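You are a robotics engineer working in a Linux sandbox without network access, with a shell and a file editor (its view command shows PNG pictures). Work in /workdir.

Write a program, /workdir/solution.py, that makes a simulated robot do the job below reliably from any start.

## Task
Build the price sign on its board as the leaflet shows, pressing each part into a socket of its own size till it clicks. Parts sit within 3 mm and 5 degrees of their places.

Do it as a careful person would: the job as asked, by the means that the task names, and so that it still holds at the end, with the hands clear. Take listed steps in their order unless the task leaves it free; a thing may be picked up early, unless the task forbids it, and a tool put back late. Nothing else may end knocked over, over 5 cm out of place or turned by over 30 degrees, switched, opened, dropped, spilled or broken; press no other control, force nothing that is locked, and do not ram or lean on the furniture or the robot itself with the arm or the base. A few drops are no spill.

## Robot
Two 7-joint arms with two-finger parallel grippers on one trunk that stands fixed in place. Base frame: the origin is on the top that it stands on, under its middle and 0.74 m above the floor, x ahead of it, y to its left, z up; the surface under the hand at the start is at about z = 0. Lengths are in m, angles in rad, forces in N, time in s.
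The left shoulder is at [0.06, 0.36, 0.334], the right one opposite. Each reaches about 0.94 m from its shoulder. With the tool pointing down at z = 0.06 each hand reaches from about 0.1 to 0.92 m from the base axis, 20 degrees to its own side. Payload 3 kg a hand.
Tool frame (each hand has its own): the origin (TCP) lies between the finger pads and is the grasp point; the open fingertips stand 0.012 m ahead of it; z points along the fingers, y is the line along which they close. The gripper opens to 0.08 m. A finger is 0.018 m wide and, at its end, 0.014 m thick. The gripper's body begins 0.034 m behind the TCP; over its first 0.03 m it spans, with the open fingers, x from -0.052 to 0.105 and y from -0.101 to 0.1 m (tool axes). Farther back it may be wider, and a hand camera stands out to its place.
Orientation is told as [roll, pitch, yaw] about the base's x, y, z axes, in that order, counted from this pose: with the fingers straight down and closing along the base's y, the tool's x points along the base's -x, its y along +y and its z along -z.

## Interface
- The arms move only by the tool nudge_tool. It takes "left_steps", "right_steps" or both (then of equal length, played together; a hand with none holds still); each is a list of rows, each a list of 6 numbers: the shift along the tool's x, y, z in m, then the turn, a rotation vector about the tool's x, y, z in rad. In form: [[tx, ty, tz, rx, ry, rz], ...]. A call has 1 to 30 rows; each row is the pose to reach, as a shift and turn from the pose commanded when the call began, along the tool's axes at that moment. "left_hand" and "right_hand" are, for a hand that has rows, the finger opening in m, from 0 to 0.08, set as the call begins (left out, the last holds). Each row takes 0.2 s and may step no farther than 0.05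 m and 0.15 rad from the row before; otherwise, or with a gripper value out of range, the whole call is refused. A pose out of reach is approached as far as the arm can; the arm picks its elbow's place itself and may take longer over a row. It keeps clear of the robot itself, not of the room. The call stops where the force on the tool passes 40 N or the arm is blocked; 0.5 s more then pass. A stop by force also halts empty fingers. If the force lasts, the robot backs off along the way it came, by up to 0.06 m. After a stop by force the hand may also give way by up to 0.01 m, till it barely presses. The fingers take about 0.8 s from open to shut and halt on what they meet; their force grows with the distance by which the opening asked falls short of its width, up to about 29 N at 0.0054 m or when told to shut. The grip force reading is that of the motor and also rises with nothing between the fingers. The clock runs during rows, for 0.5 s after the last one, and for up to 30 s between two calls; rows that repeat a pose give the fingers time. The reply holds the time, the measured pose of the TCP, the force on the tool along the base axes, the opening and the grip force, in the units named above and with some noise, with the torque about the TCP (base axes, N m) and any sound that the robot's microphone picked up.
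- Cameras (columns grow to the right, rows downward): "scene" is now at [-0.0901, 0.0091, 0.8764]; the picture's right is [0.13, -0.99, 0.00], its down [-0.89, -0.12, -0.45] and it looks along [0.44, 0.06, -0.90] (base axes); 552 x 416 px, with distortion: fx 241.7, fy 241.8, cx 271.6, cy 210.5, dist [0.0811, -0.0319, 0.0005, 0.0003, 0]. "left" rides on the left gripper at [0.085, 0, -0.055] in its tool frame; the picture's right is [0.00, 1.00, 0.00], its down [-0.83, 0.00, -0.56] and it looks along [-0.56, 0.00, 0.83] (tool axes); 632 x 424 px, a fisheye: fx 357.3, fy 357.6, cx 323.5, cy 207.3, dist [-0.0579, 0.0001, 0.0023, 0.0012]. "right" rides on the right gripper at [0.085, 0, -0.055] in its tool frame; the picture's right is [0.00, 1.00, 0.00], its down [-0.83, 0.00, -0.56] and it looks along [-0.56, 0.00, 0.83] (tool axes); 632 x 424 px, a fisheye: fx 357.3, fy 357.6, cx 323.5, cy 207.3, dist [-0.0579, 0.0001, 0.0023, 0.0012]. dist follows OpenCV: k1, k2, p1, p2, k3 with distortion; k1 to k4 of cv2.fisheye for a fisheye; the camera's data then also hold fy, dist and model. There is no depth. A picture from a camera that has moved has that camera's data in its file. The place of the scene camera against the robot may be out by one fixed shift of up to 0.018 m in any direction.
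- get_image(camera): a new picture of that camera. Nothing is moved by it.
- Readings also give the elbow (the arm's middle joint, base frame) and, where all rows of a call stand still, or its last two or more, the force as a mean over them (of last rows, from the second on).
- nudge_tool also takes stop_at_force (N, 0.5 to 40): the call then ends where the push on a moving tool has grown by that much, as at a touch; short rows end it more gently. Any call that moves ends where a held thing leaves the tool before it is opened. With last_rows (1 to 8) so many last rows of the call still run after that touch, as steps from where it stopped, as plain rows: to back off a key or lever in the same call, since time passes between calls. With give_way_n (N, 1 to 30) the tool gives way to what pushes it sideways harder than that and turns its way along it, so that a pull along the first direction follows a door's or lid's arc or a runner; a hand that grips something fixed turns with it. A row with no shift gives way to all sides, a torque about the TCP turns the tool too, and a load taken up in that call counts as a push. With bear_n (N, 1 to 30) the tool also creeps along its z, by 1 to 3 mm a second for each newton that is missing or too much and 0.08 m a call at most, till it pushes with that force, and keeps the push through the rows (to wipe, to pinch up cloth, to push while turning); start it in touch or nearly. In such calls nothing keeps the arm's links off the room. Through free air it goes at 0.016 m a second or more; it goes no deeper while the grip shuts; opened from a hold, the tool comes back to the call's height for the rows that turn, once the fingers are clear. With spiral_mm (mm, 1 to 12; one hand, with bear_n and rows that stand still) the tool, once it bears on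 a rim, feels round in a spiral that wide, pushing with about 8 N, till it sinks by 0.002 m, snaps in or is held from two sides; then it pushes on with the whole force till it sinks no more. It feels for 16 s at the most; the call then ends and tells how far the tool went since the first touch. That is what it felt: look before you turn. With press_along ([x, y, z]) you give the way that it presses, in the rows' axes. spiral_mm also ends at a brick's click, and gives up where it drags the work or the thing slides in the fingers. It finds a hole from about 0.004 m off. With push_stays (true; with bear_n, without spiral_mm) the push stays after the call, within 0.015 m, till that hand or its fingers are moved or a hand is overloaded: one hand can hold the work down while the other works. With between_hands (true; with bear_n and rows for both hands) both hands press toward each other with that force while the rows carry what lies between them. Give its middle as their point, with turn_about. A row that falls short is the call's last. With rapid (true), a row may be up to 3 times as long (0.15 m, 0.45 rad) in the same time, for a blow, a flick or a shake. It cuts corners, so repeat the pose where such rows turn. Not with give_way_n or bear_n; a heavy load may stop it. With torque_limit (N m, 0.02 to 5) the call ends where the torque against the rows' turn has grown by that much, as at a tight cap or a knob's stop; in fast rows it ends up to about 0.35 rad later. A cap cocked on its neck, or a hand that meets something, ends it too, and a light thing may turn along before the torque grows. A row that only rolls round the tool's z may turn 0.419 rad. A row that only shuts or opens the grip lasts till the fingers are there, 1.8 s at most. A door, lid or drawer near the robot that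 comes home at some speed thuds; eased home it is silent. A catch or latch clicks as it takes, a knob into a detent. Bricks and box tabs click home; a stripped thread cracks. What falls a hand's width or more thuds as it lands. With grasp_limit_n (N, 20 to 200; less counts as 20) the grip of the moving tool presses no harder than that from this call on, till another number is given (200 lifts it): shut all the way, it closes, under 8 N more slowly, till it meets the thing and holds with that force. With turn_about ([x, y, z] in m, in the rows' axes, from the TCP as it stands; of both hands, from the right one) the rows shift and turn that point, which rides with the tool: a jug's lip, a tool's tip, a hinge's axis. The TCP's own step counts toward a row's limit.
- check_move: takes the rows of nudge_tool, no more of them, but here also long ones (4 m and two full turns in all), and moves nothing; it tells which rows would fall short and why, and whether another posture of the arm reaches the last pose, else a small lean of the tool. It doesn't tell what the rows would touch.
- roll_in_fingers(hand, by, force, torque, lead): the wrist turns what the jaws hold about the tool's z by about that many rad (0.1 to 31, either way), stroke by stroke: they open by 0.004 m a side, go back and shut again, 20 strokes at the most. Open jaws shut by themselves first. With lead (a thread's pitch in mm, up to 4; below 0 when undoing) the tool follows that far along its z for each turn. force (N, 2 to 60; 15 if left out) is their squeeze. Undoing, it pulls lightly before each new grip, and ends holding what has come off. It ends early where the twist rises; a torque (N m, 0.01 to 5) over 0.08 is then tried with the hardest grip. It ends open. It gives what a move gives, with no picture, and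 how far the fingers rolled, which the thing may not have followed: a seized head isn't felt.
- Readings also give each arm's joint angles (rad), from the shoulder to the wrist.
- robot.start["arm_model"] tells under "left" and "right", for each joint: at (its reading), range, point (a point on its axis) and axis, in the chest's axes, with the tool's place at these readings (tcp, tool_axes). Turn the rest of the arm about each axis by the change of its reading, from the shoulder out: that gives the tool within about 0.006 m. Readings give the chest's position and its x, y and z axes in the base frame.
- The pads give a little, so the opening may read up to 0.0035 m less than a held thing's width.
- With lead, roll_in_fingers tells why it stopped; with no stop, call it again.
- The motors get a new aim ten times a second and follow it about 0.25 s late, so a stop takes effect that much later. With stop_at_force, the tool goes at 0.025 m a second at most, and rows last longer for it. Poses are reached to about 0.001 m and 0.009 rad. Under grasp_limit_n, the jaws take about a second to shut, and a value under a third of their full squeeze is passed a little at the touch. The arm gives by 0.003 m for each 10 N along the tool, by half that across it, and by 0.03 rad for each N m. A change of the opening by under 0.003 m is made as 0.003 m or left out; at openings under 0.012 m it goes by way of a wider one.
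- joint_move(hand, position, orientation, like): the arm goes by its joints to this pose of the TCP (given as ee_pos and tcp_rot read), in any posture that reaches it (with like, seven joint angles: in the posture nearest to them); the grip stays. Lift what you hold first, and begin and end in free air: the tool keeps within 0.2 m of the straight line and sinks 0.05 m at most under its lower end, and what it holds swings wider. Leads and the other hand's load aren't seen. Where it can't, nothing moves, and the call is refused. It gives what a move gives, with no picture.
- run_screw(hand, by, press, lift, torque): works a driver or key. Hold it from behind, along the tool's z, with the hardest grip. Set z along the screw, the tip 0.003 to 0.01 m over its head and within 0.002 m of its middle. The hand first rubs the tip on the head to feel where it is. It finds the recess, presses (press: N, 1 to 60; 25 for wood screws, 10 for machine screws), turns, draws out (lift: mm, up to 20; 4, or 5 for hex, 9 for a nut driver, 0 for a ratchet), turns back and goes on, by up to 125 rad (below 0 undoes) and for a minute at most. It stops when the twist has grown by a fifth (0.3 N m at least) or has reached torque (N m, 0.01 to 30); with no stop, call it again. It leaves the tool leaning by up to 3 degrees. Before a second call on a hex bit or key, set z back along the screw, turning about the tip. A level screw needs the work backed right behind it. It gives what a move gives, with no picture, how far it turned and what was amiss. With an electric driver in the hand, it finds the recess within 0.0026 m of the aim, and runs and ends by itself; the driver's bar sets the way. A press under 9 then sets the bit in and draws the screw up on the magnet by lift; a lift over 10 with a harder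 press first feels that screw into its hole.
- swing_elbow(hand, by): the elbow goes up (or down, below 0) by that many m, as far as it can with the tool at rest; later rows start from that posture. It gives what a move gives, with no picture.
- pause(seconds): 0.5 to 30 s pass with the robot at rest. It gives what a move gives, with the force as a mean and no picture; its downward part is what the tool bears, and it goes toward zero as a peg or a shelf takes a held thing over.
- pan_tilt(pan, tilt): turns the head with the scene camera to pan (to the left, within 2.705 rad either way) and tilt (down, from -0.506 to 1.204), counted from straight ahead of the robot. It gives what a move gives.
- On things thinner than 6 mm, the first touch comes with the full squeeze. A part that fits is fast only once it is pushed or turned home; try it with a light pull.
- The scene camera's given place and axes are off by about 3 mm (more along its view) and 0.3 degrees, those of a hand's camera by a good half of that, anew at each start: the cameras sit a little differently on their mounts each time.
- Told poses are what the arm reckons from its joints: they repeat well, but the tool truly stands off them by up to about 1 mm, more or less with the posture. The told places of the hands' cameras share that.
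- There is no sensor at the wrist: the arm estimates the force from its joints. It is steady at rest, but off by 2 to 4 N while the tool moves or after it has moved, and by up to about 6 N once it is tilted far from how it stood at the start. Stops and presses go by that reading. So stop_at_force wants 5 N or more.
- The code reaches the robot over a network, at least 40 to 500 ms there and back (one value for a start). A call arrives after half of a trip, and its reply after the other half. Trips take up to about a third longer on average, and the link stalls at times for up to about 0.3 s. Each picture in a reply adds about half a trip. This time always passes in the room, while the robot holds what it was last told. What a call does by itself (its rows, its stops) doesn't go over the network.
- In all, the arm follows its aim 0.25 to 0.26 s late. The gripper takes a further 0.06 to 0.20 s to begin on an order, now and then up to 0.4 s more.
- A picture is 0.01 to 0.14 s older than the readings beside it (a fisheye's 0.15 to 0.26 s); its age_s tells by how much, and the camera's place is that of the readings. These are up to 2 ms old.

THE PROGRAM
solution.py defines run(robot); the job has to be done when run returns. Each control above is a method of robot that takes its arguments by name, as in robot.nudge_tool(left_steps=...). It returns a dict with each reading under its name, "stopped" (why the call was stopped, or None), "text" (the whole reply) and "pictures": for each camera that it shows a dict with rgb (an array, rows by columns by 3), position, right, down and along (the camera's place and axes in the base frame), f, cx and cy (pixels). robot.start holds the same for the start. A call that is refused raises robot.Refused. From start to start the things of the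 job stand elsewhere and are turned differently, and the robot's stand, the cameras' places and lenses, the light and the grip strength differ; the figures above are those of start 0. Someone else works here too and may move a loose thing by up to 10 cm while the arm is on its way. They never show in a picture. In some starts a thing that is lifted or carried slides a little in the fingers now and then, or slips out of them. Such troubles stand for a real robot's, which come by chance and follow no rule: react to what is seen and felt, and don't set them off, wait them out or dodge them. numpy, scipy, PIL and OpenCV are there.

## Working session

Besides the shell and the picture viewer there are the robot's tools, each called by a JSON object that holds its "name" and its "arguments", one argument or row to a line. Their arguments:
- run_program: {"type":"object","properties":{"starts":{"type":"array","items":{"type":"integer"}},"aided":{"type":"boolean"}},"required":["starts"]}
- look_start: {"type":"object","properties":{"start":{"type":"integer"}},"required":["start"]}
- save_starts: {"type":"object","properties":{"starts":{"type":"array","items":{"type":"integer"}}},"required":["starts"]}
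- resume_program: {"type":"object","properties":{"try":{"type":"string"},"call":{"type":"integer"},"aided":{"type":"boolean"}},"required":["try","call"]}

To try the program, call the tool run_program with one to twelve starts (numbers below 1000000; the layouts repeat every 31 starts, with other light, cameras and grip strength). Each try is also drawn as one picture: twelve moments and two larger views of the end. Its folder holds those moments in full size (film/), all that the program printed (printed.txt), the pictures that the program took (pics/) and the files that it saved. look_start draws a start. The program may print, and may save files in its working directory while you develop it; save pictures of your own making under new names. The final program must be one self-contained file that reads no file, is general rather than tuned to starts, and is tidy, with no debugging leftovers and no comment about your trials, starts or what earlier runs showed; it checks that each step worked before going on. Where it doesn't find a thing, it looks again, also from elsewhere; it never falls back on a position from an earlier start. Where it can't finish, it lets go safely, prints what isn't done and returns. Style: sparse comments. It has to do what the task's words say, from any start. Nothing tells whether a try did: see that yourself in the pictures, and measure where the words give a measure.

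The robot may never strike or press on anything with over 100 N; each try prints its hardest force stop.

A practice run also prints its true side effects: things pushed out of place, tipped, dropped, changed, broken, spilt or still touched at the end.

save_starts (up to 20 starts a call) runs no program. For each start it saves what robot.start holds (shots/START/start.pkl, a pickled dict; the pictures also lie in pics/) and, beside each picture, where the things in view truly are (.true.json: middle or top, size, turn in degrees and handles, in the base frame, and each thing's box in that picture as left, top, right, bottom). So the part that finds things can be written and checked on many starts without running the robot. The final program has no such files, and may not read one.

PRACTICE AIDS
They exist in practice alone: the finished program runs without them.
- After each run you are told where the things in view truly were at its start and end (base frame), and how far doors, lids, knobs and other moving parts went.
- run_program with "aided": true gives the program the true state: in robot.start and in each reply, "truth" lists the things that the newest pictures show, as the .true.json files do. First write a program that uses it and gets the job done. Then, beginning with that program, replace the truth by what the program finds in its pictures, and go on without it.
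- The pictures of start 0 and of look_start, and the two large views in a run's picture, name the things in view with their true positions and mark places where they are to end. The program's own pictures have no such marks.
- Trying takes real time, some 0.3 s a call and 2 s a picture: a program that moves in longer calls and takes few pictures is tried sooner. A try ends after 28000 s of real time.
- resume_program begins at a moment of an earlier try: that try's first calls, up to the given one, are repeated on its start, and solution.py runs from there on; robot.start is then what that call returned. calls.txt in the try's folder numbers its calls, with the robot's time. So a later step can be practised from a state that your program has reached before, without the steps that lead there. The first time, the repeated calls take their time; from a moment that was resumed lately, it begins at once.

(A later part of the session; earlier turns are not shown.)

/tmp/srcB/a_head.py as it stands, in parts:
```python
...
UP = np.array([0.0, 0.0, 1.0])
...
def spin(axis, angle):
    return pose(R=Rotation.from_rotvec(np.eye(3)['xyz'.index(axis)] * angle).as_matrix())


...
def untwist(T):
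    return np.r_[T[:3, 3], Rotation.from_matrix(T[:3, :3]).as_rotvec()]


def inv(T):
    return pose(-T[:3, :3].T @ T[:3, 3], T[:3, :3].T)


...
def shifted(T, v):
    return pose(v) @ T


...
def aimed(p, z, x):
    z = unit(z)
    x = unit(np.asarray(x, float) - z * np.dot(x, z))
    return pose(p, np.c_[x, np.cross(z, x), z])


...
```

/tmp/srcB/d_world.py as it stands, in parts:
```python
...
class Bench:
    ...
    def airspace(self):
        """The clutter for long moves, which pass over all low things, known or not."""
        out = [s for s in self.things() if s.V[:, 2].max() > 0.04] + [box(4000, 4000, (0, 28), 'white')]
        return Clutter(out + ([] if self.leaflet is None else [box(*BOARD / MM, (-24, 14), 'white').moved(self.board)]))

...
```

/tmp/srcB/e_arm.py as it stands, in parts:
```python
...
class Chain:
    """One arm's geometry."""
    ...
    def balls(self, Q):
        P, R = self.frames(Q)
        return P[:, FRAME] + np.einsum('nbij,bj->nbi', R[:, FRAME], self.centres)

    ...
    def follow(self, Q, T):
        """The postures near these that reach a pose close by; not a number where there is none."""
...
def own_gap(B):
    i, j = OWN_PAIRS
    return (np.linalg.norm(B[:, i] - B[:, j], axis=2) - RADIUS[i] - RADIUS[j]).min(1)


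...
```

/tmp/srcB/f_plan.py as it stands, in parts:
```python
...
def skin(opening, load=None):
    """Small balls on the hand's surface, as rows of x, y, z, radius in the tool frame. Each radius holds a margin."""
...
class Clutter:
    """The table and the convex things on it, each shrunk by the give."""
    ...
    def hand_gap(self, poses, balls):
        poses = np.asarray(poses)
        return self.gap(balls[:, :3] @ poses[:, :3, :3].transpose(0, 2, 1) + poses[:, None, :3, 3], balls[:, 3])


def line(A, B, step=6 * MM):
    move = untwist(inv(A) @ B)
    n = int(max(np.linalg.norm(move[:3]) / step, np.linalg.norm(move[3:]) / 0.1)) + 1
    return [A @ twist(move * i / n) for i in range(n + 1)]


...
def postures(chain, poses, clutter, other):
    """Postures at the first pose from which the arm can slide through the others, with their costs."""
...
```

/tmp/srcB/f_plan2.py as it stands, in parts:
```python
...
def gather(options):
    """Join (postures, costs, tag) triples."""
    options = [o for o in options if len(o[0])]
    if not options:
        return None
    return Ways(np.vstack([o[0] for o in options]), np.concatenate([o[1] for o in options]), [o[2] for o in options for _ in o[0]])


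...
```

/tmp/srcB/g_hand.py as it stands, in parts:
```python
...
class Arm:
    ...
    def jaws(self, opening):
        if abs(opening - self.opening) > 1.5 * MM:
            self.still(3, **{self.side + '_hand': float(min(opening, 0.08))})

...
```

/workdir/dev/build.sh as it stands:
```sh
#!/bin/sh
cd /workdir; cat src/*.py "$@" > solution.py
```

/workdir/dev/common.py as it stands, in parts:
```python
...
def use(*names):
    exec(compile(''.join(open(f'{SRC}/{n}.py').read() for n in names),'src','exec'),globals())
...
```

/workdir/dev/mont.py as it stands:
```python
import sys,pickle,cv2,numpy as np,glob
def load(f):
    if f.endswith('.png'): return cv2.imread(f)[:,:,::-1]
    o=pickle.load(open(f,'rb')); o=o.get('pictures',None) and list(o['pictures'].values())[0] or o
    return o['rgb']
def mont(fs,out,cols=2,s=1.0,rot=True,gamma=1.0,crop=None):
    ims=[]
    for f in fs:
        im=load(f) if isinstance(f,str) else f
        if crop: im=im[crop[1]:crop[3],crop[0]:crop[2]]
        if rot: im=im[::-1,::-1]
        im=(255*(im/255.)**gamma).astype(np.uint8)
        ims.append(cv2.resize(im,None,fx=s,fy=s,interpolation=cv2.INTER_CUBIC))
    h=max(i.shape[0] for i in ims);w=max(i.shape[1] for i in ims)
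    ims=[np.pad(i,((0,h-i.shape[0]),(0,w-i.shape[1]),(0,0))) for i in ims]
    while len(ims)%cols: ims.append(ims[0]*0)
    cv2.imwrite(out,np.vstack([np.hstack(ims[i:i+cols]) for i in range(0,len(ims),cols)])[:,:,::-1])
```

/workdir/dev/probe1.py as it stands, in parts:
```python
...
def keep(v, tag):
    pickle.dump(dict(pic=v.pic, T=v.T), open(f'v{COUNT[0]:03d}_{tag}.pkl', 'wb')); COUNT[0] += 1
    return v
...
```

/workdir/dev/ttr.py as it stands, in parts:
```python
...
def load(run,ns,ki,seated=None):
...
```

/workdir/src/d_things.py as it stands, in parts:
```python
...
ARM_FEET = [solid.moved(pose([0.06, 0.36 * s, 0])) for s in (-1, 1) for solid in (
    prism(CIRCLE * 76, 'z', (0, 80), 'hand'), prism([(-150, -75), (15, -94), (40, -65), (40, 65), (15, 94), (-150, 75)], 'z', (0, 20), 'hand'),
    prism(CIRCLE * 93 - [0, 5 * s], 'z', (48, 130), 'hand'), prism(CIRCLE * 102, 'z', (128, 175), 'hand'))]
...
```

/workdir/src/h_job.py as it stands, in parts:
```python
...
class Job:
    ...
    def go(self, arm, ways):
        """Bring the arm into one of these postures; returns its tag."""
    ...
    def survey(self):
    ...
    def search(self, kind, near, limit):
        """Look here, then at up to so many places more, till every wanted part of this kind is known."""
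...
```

```bash
cd /workdir; grep -n -B12 -A8 check_move runs/023_start16/solution.py | tail -45; head -c 2500 runs/023_start16/printed.txt; head -c 1500 runs/021_start11/printed.txt
```

```text
1938-        arm.slide(tool(1.03, 0.35, 0.08, tilt)); arm.slide(tool(1.03, 0.35, 0.055 if tilt > 1.05 else 0.035, tilt), stop_at_force=6)
1939-        f0 = robot.pause(seconds=0.5)['left_force']
1940-        arm.slide(tool(1.03, 0.35, 0.008, tilt), speed=0.008, stop_at_force=6)
1941-        r = robot.pause(seconds=0.5)
1942-        print(tilt, 'z', arm.T[2, 3] * 1e3, 'tip', (arm.T[2, 3] - dip(tilt)) * 1e3, 'F', np.array(r['left_force']) - f0, 'M', r['left_ft_torque'])
1943-        arm.rise(0.04)
1944-    arm.slide(tool(1.03, 0.35, 0.2, 0.9))
1945-    for phi in (1.1, 0.3, -0.7):
1946-        arm.slide(*[tool(p, 0.3, 0.2, 0.9) for p in np.linspace(np.arctan2(arm.T[1, 3] - 0.36, arm.T[0, 3] - 0.06), phi, 8)])
1947-        for tilt, yaw, z in itertools.product((0.9, 1.0, 1.1, 1.2), (0, 0.4, -0.4, 0.7), (0.02,)):
1948-            rs = np.arange(0.15, 0.08, -0.003)
1949-            poses = [tool(phi, 0.27, z + 0.05, tilt, yaw), tool(phi, 0.21, z, tilt, yaw)] + [tool(phi, r, z, tilt, yaw) for r in rs]
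1950:            text = robot.check_move(left_steps=[untwist(inv(arm.T) @ P).tolist() for P in poses])['text']
1951-            m = re.search(r'\(row (\d+): ([^;]*); short by ([\d.]+)', text)
1952-            if m:
1953-                T = poses[max(int(m[1]) - 2, 0)]
1954-                print(phi, tilt, yaw, 'last ok', round(1e3 * np.hypot(T[0, 3] - .06, T[1, 3] - .36)), m[2][:30], m[3], 'mygap', round(1e3 * Clutter(ARM_FEET, -1).hand_gap([T], skin(0.03))[0], 1))
1955-            else: print(phi, tilt, yaw, 'all ok')
0 z 12.3 tip 0.29999999999999993 F [ 0.3  2.4 -1.2] M [-0.13, 0.33, -0.03]
0.8 z 14.8 tip -0.016685330261688447 F [ 1.3 -0.1 -2.4] M [0.21, 0.08, 0.07]
0.9 z 14.7 tip 0.1907381941046761 F [ 0.7 -2.2  0.9] M [0.53, -0.03, -0.26]
1.0 z 19.2 tip 5.1431334663112525 F [-1.2 -0.7 -0.5] M [0.29, 0.05, -0.14]
1.1 z 25.9 tip 12.435980302340154 F [ 0.3  0.4 -0.1] M [0.44, -0.03, 0.0]
1.2 z 31.9 tip 19.163355172574878 F [ 2.1 -0.6  0.7] M [0.36, 0.01, -0.11]
1.3 z 38.1 tip 26.217990387750216 F [-1.7 -0.3  0.5] M [0.34, 0.18, -0.06]
1.1 0.9 0 last ok 111 the arm would meet the robot's 0.006 mygap -15.3
1.1 0.9 0.4 last ok 114 the arm would meet the robot's 0.006 mygap -14.0
1.1 0.9 -0.4 last ok 117 the arm would meet the robot's 0.003 mygap -10.8
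1.1 0.9 0.7 last ok 117 the arm would meet the robot's 0.003 mygap -9.6
1.1 1.0 0 last ok 102 the arm would meet the robot's 0.004 mygap -14.3
1.1 1.0 0.4 last ok 105 the arm would meet the robot's 0.004 mygap -14.2
1.1 1.0 -0.4 last ok 105 the arm would meet the robot's 0.005 mygap -13.1
1.1 1.0 0.7 last ok 108 the arm would meet the robot's 0.003 mygap -13.8
1.1 1.1 0 last ok 90 the arm would meet the robot's 0.006 mygap -16.2
1.1 1.1 0.4 last ok 93 the arm would meet the robot's 0.006 mygap -21.3
1.1 1.1 -0.4 last ok 96 the arm would meet the robot's 0.006 mygap -19.4
1.1 1.1 0.7 last ok 102 the arm would meet the robot's 0.004 mygap -19.6
1.1 1.2 0 last ok 84 the arm would meet the robot's 0.004 mygap -22.1
1.1 1.2 0.4 last ok 90 the arm would meet the robot's 0.004 mygap -24.2
1.1 1.2 -0.4 last ok 96 the arm would meet the robot's 0.004 mygap -19.4
1.1 1.2 0.7 last ok 99 the arm would meet the robot's 0.005 mygap -22.5
0.3 0.9 0 last ok 120 the arm would meet the robot's 0.003 mygap -6.7
0.3 0.9 0.4 last ok 120 the arm would meet the robot's 0.006 mygap -7.9
0.3 0.9 -0.4 last ok 123 the arm would meet the robot's 0.003 mygap -4.7
0.3 0.9 0.7 last ok 123 the arm would meet the robot's 0.003 mygap -3.6
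0.3 1.0 0 last ok 108 the arm would meet the robot's 0.005 mygap -8.7
0.3 1.0 0.4 last ok 111 the arm would meet the robot's 0.004 mygap -8.0
0.3 1.0 -0.4 last ok 111 the arm would meet the robot's 0.006 mygap -7.0
0.3 1.0 0.7 last ok 114 the arm would meet the robot's 0.004 mygap -8.3
0.3 1.1 0 last ok 96 the arm would meet the robot's 0.006 mygap -10.5
0.3 1.1 0.4 last ok 102 the arm would meet the robot's 0.003 mygap -12.9
0.3 1.1 -0.4 last ok 102 the arm would meet the robot's 0.005 mygap -13.7
0.3 1.1 0.7 last ok 108 thno -0.7 0 'NoneType' object has no attribute 'cost'
no 0.2 0 'NoneType' object has no attribute 'cost'
```

```bash
cd /workdir; cat > dev/probe_keep.py <<'E'


import re, pickle
def run(robot):
    job = Job(robot); rng = np.random.default_rng(int(robot.start['head pan, tilt'][0] * 1e4) % 1000 if 'head pan, tilt' in robot.start else 1)
    seed = int(abs(robot.start['left_ee_pos'][1]) * 1e4); rng = np.random.default_rng(seed)
    job.survey(); out = []; air = job.bench.airspace()
    for k in range(150):
        arm = job.arms[k // 25 % 2]; own = rng.random() < 0.6; base = (arm if own else arm.other).chain; s = base.sign
        phi = s * (rng.uniform(-1.8, 1.7) if own else rng.uniform(-2.0, 0.0))
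        radial = np.array([np.cos(phi), np.sin(phi), 0]); yaw = rng.uniform(-np.pi, np.pi); tilt = rng.choice([0, 0.4, -0.4, 0.75, 0.93, 1.0])
        def tool(r, z): return aimed(base.base * [1, 1, 0] + r * radial + UP * z, -UP, radial) @ spin('z', yaw) @ spin('y', tilt)
        if tool(0.2, 0)[:3, 2] @ radial > 0.3: continue
        Q, cost = postures(arm.chain, [tool(0.27, 0.12), tool(0.27, 0.06), tool(0.24, 0.03), tool(0.21, 0.03)], Clutter([], floor=-1), None)
        if not len(Q) or air.hand_gap([tool(0.27, 0.12)], skin(0.08))[0] < 0.015: continue
        try: job.go(arm, gather([(Q, cost, None)]))
        except Trouble: continue
        w = rng.choice([0.0, 0.03, 0.07]); arm.jaws(w)
        for z in (0.017, 0.045, 0.08):
            rs = np.arange(0.22, 0.07, -0.006)
            poses = [tool(0.27, 0.08), tool(0.26, z)] + [tool(r, z) for r in rs]
            text = robot.check_move(**{arm.side + '_steps': [untwist(inv(arm.T) @ P).tolist() for P in poses]})['text']
            m = re.search(r'\(row (\d+): ([^;]*); short by ([\d.]+)', text)
            if k < 3: print(text)
            if m: out.append(dict(side=arm.side, base=base.side, q=arm.q, w=w, row=int(m[1]), why=m[2], short=float(m[3]), T=poses[int(m[1]) - 1], radial=radial, tilt=tilt, yaw=yaw))
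        pickle.dump(out, open('keep.pkl', 'wb'))
    print(len(out))
E
dev/build.sh dev/probe_keep.py
```

```text
(no output)
```

{"name": "run_program", "arguments": {
  "starts": [1,3,4],
  "aided": true
}}

```text
start 1: the program ran to its end; ended at 493 s after 409 calls; force stops 0; side effects: none; picture: runs/027_start1/film.png
truly, at the start (base frame, m): sign board middle [0.332, 0.01, 0.012], turned -90.0 degrees; short red bar middle [0.147, -0.024, 0.007], turned 156.0 degrees; short red bar middle [0.545, 0.265, 0.007], turned -82.0 degrees; short red bar middle [0.274, 0.198, 0.007], turned -65.0 degrees; long red bar middle [0.204, 0.31, 0.007], turned -69.0 degrees; long red bar middle [0.096, 0.127, 0.007], turned 79.0 degrees; long red bar middle [0.368, 0.277, 0.007], turned 117.0 degrees; long red bar middle [0.374, 0.431, 0.007], turned 119.0 degrees; short green bar middle [0.304, -0.231, 0.006], turned -62.0 degrees; short green bar middle [0.293, -0.314, 0.006], turned 101.0 degrees; short green bar middle [0.349, -0.42, 0.006], turned -54.0 degrees; long green bar middle [0.184, -0.143, 0.006], turned 152.0 degrees; long green bar middle [0.381, -0.166, 0.006], turned -151.0 degrees; long green bar middle [0.483, -0.09, 0.006], turned -100.0 degrees; long green bar middle [0.173, -0.265, 0.006], turned -151.0 degrees; yellow dot middle [0.454, 0.293, 0.007], turned -22.0 degrees
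truly, at the end (base frame, m): sign board middle [0.332, 0.01, 0.012], turned -90.0 degrees; short red bar middle [0.147, -0.024, 0.007], turned 156.0 degrees; short red bar middle [0.274, 0.198, 0.007], turned -65.0 degrees; long red bar middle [0.204, 0.31, 0.007], turned -69.0 degrees; long red bar middle [0.096, 0.127, 0.007], turned 79.0 degrees; long red bar middle [0.368, 0.277, 0.007], turned 117.0 degrees; long red bar middle [0.374, 0.431, 0.007], turned 119.0 degrees; short green bar middle [0.368, -0.234, 0.006], turned -67.0 degrees; short green bar middle [0.293, -0.314, 0.006], turned 101.0 degrees; short green bar middle [0.349, -0.42, 0.006], turned -54.0 degrees; long green bar middle [0.184, -0.143, 0.006], turned 152.0 degrees; long green bar middle [0.381, -0.166, 0.006], turned -151.0 degrees; long green bar middle [0.483, -0.09, 0.006], turned -100.0 degrees; long green bar middle [0.173, -0.265, 0.006], turned -151.0 degrees; yellow dot middle [0.454, 0.293, 0.007], turned -22.0 degrees; blue driver middle [0.455, -0.421, 0.01], turned 97.0 degrees
left hand would fall short: row 12, 13, 14, 15, 16, 17, 18, 19, 20, 21, 22, 23, 24, 25, 26, 27 (row 12: the arm would meet the robot's body; short by 0.007 m and 0.0 rad; no clear posture reaches the last pose from here)
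left hand would fall short: row 12, 13, 14, 15, 16, 17, 18, 19, 20, 21, 22, 23, 24, 25, 26, 27 (row 12: the arm would meet the robot's body; short by 0.007 m and 0.0 rad; no clear posture reaches the last pose from here)
left hand would fall short: row 12, 13, 14, 15, 16, 17, 18, 19, 20, 21, 22, 23, 24, 25, 26, 27 (row 12: the arm would meet the robot's body; short by 0.007 m and 0.0 rad; no clear posture reaches the last pose from here)
left hand would fall short: row 5, 6, 7, 8, 9, 10, 11, 12, 13, 14, 15, 16, 17, 18, 19, 20, 21, 22, 23, 24, 25, 26, 27 (row 5: the arm would meet the robot's body; short by 0.008 m and 0.0 rad; no clear posture reaches the last pose from here)
left hand would fall short: row 5, 6, 7, 8, 9, 10, 11, 12, 13, 14, 15, 16, 17, 18, 19, 20, 21, 22, 23, 24, 25, 26, 27 (row 5: the arm would meet the robot's body; short by 0.008 m and 0.0 rad; no clear posture reaches the last pose from here)
left hand would fall short: row 5, 6, 7, 8, 9, 10, 11, 12, 13, 14, 15, 16, 17, 18, 19, 20, 21, 22, 23, 24, 25, 26, 27 (row 5: the arm would meet the robot's body; short by 0.008 m and 0.0 rad; no clear posture reaches the last pose from here)
201

start 3: the program ran to its end; ended at 491 s after 372 calls; force stops 0; side effects: none; picture: runs/027_start3/film.png
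truly, at the start (base frame, m): sign board middle [0.325, 0.0, 0.012], turned -90.0 degrees; short red bar middle [0.15, 0.197, 0.007], turned -42.0 degrees; short red bar middle [0.319, 0.316, 0.007], turned -122.0 degrees; short red bar middle [0.303, 0.183, 0.007], turned 23.0 degrees; long red bar middle [0.487, 0.026, 0.007], turned 0.0 degrees; long red bar middle [0.562, 0.274, 0.007], turned -69.0 degrees; long red bar middle [0.435, 0.34, 0.007], turned -58.0 degrees; long red bar middle [0.382, 0.187, 0.007], turned 152.0 degrees; short green bar middle [0.463, -0.042, 0.006], turned -167.0 degrees; short green bar middle [0.316, -0.158, 0.006], turned -161.0 degrees; short green bar middle [0.415, -0.349, 0.006], turned -83.0 degrees; long green bar middle [0.18, -0.174, 0.006], turned 103.0 degrees; long green bar middle [0.49, -0.113, 0.006], turned 78.0 degrees; long green bar middle [0.313, -0.291, 0.006], turned -32.0 degrees; long green bar middle [0.368, -0.212, 0.006], turned -79.0 degrees; yellow dot middle [0.424, 0.275, 0.007], turned -74.0 degrees
truly, at the end (base frame, m): sign board middle [0.325, 0.0, 0.012], turned -90.0 degrees; short red bar middle [0.15, 0.197, 0.007], turned -42.0 degrees; short red bar middle [0.319, 0.316, 0.007], turned -122.0 degrees; short red bar middle [0.303, 0.183, 0.007], turned 23.0 degrees; long red bar middle [0.487, 0.026, 0.007], turned 0.0 degrees; long red bar middle [0.562, 0.274, 0.007], turned -69.0 degrees; long red bar middle [0.435, 0.34, 0.007], turned -58.0 degrees; long red bar middle [0.382, 0.187, 0.007], turned 152.0 degrees; short green bar middle [0.463, -0.042, 0.006], turned -167.0 degrees; short green bar middle [0.316, -0.158, 0.006], turned -161.0 degrees; short green bar middle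 [0.415, -0.349, 0.006], turned -83.0 degrees; long green bar middle [0.18, -0.174, 0.006], turned 103.0 degrees; long green bar middle [0.49, -0.113, 0.006], turned 78.0 degrees; long green bar middle [0.313, -0.291, 0.006], turned -32.0 degrees; long green bar middle [0.368, -0.212, 0.006], turned -79.0 degrees; yellow dot middle [0.424, 0.275, 0.007], turned -74.0 degrees
left hand would fall short: row 9, 10, 11, 12, 13, 14, 15, 16, 17, 18, 19, 20, 21, 22, 23, 24, 25, 26, 27 (row 9: the arm would meet the robot's body; short by 0.007 m and 0.0 rad; no clear posture reaches the last pose from here)
left hand would fall short: row 9, 10, 11, 12, 13, 14, 15, 16, 17, 18, 19, 20, 21, 22, 23, 24, 25, 26, 27 (row 9: the arm would meet the robot's body; short by 0.008 m and 0.0 rad; no clear posture reaches the last pose from here)
left hand would fall short: row 9, 10, 11, 12, 13, 14, 15, 16, 17, 18, 19, 20, 21, 22, 23, 24, 25, 26, 27 (row 9: the arm would meet the other arm; short by 0.007 m and 0.0 rad; no clear posture reaches the last pose from here)
189

start 4: the program ran to its end; ended at 585 s after 416 calls; force stops 0; side effects: none; picture: runs/027_start4/film.png
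truly, at the start (base frame, m): sign board middle [0.295, 0.003, 0.012], turned -90.0 degrees; short red bar middle [0.288, 0.215, 0.007], turned -7.0 degrees; short red bar middle [0.148, 0.127, 0.007], turned 62.0 degrees; short red bar middle [0.459, -0.017, 0.007], turned 72.0 degrees; long red bar middle [0.366, 0.215, 0.007], turned -137.0 degrees; long red bar middle [0.068, 0.171, 0.007], turned -58.0 degrees; long red bar middle [0.447, 0.322, 0.007], turned -17.0 degrees; long red bar middle [0.497, 0.09, 0.007], turned 161.0 degrees; short green bar middle [0.293, -0.192, 0.006], turned -24.0 degrees; short green bar middle [0.464, -0.398, 0.006], turned 98.0 degrees; short green bar middle [0.266, -0.374, 0.006], turned 5.0 degrees; long green bar middle [0.09, -0.065, 0.006], turned -32.0 degrees; long green bar middle [0.439, -0.305, 0.006], turned -17.0 degrees; long green bar middle [0.437, -0.214, 0.006], turned -122.0 degrees; long green bar middle [0.457, -0.136, 0.006], turned 54.0 degrees; yellow dot middle [0.267, 0.338, 0.007], turned -28.0 degrees
truly, at the end (base frame, m): sign board middle [0.295, 0.003, 0.012], turned -90.0 degrees; short red bar middle [0.288, 0.215, 0.007], turned -7.0 degrees; short red bar middle [0.148, 0.127, 0.007], turned 62.0 degrees; short red bar middle [0.459, -0.017, 0.007], turned 72.0 degrees; long red bar middle [0.366, 0.215, 0.007], turned -137.0 degrees; long red bar middle [0.068, 0.171, 0.007], turned -58.0 degrees; long red bar middle [0.447, 0.322, 0.007], turned -17.0 degrees; short green bar middle [0.293, -0.192, 0.006], turned -24.0 degrees; short green bar middle [0.464, -0.398, 0.006], turned 98.0 degrees; short green bar middle [0.266, -0.374, 0.006], turned 5.0 degrees; long green bar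 middle [0.09, -0.065, 0.006], turned -32.0 degrees; long green bar middle [0.439, -0.305, 0.006], turned -17.0 degrees; long green bar middle [0.437, -0.214, 0.006], turned -122.0 degrees; long green bar middle [0.457, -0.136, 0.006], turned 54.0 degrees; yellow dot middle [0.267, 0.338, 0.007], turned -28.0 degrees; blue driver middle [0.361, -0.167, 0.01], turned 14.0 degrees
left hand would fall short: row 10, 11, 12, 13, 14, 15, 16, 17, 18, 19, 20, 21, 22, 23, 24, 25, 26, 27 (row 10: the arm would meet the robot's body; short by 0.004 m and 0.0 rad; no clear posture reaches the last pose from here)
left hand would fall short: row 11, 12, 13, 14, 15, 16, 17, 18, 19, 20, 21, 22, 23, 24, 25, 26, 27 (row 11: the arm would meet the robot's body; short by 0.009 m and 0.0 rad; no clear posture reaches the last pose from here)
left hand would fall short: row 11, 12, 13, 14, 15, 16, 17, 18, 19, 20, 21, 22, 23, 24, 25, 26, 27 (row 11: the arm would meet the robot's body; short by 0.005 m and 0.0 rad; no clear posture reaches the last pose from here)
198
```

```bash
cd /workdir/dev; cat > keep2.py <<'E'
from common import *
from scipy.optimize import least_squares
from collections import Counter
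D=sum((pickle.load(open(f,'rb')) for f in glob.glob('/workdir/runs/027_*/keep.pkl')),[])
print(Counter((d['why'],d['side']==d['base']) for d in D))
D=[d for d in D if 'meet' in d['why'] and d['row']>3]
for d in D:
    d['B']=shifted(d['T'],d['radial']*0.003); d['o']=Chain(d['base']).base; c=Chain(d['side']); q=d['q'][None]
    for T in line(c.tool(d['q']),d['B'],0.02): q=c.follow(q,T)
    d['qq']=q[0]
T=np.array([d['B'] for d in D]); O=np.array([d['o'] for d in D]); own=np.array([d['side']==d['base'] for d in D]); w=np.array([d['w'] for d in D])
sg=np.array([Chain(d['base']).sign for d in D])
gap=np.array([Clutter(ARM_FEET,-1).hand_gap([d['B']],skin(d['w']))[0] for d in D])*1e3
og=np.array([own_gap(Chain(d['side']).balls(d['qq']))[0] for d in D])*1e3
print(len(D),'my gap pct',np.percentile(gap,[1,10,50,90,99]).round(),'own',np.nanpercentile(og,[1,10,50,90]).round())
pickle.dump((D,T,O,own,w,gap,og,sg),open('keep.pkl','wb'))
import matplotlib; matplotlib.use('Agg'); import matplotlib.pyplot as plt
f,ax=plt.subplots(2,3,figsize=(18,10))
for a,t in zip(ax.flat,(0,0.4,-0.4,0.75,0.93,1.0)):
    for z,m in ((0.017,'o'),(0.045,'x'),(0.08,'+')):
        s=np.array([d['tilt']==t and abs(d['T'][2,3]-z)<1e-3 for d in D])
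        a.scatter([d['yaw'] for d in np.array(D)[s]],np.hypot(*(T[s,:2,3]-O[s,:2]).T)*1e3,marker=m,c=np.where(own[s],'r','b'))
    a.set_title(str(t)); a.grid()
plt.tight_layout(); plt.savefig('m0.png',dpi=70)
E
python3 keep2.py
```

```text
Counter({("the arm would meet the robot's body", True): 269, ("the arm would meet the robot's body", False): 229, ('joint 4 at its end (1 is at the shoulder)', True): 47, ('the arm would meet the other arm', False): 25, ('joint 2, 4 at its end (1 is at the shoulder)', True): 8, ('joint 4, 7 at its end (1 is at the shoulder)', True): 6, ('joint 1, 4 at its end (1 is at the shoulder)', True): 2, ('the arm is stretched', False): 1, ('the arm would meet the other arm', True): 1})
512 my gap pct [-21. -12.  -3.   3.   9.] own [ -4.  16.  62. 154.]Traceback (most recent call last):
  File "/workdir/dev/keep2.py", line 17, in <module>
    import matplotlib; matplotlib.use('Agg'); import matplotlib.pyplot as plt
    ^^^^^^^^^^^^^^^^^
ModuleNotFoundError: No module named 'matplotlib'
```

```bash
cd /workdir/dev; export OMP_NUM_THREADS=1; cat > keep3.py <<'E'
from common import *
from scipy.optimize import least_squares
D,T,O,own,w,gap,og,sg=pickle.load(open('keep.pkl','rb'))
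ok=(og>25)|~own; ok&=np.array(["body" in d['why'] for d in D])
T,O,own,w,gap,sg=(x[ok] for x in (T,O,own,w,gap,sg)); print(len(T))
R=T[:,:3,:3]; P=T[:,:3,3]-O
def dist(p):
    S=p[6:].reshape(-1,4); X=np.einsum('nij,kj->nki',R,S[:,:3])+P[:,None]
    a=np.array([p[0],p[1],p[2]]); b=np.array([p[3],p[4],p[5]]); 
    X=X*np.stack([np.ones(len(X)),sg*0+1,np.ones(len(X))],1)[:,None]
    t=np.clip(((X-a)@(b-a))/((b-a)@(b-a)),0,1)
    d=np.linalg.norm(X-a-t[...,None]*(b-a),axis=2)-S[:,3]
    return d
best=None; rng=np.random.default_rng(0)
for K in (3,5,7,9):
  best=None
  for tr in range(12):
    S=np.array([(0,-.06,-.06),(0,.06,-.06),(0.085,0,-.055),(-0.03,0,-.05),(0,0,-.13),(0,-.08,-.09),(0,.08,-.09),(0,0,-0.03),(0,0,-.2)])[:K]+rng.normal(0,0.01,(K,3))
    p=np.r_[0,0,0,0,0,0.14,np.c_[S,np.full(K,0.125)].ravel()]
    r=least_squares(lambda x:np.r_[dist(x).min(1),0.01*(x-p)],p,loss='soft_l1',f_scale=0.002)
    if best is None or r.cost<best.cost: best=r
  d=dist(best.x); print(K,np.percentile(d.min(1),[1,10,50,90,99])*1e3,(best.x[:6]*1e3).round(),np.bincount(d.argmin(1))); print((best.x[6:].reshape(-1,4)*1e3).round())
E
python3 keep3.py
```

```text
389
3 [-16.25  -7.13   0.05   5.81  14.64] [  5.   3.   0.   6.   0. 146.] [140 134 115]
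[[ -1. -51. -73. 148.]
 [  0.  52. -73. 148.]
 [ 77.   2. -73. 129.]]
5 [-13.22  -6.66   0.04   5.13  13.32] [  2.   0.  -0.   4.  -0. 136.] [132 118  80  59]
[[  -0.  -61.  -69.  141.]
 [   3.   67.  -70.  135.]
 [  86.   -0.  -72.  123.]
 [   6.    1.  -63.  160.]
 [  13.   -3. -121.  125.]]
7 [-10.31  -6.09   0.27   3.96   8.74] [ -1.   2.   0.   3.  -0. 137.] [105 100  84  59   0  23  18]
[[  -0.  -76.  -51.  125.]
 [   2.   74.  -62.  129.]
 [  88.   -1.  -72.  122.]
 [   6.    1.  -61.  160.]
 [ -11.   -2. -119.  125.]
 [   3.  -68. -121.  131.]
 [   5.   50. -125.  142.]]
9 [-9.92 -5.97  0.14  3.93 10.28] [ -2.   2.   0.   3.  -0. 134.] [104 102  82  15   0  24  15  47]
[[  -1.  -76.  -50.  125.]
 [   2.   74.  -62.  129.]
 [  88.   -1.  -72.  121.]
 [  -5.    4.  -60.  150.]
 [   4.    4. -142.  125.]
 [   3.  -67. -120.  132.]
 [   5.   52. -124.  141.]
 [  -1.   -3.  -32.  143.]
 [  -2.    5. -186.  125.]]
```

```bash
cd /workdir; ls; wc -l src/*.py; cat dev/build.sh; ls runs | tail -20
```

```text
__pycache__
dev
pics
runs
shots
solution.py
src
start0
    73 src/a_head.py
    80 src/b_shape.py
   161 src/c_cam.py
   112 src/d_things.py
   222 src/d_vision.py
   133 src/d_world.py
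    81 src/d_y_traces.py
   113 src/e_arm.py
   137 src/f_plan.py
   105 src/f_plan2.py
   152 src/g_hand.py
   674 src/h_job.py
  2043 total
#!/bin/sh
cd /workdir; cat src/*.py "$@" > solution.py
025_start13
025_start22
025_start25
025_start28
025_start9
026_start32
026_start33
026_start34
026_start35
026_start37
026_start38
026_start39
026_start41
026_start45
026_start46
026_start49
026_start50
027_start1
027_start3
027_start4
```

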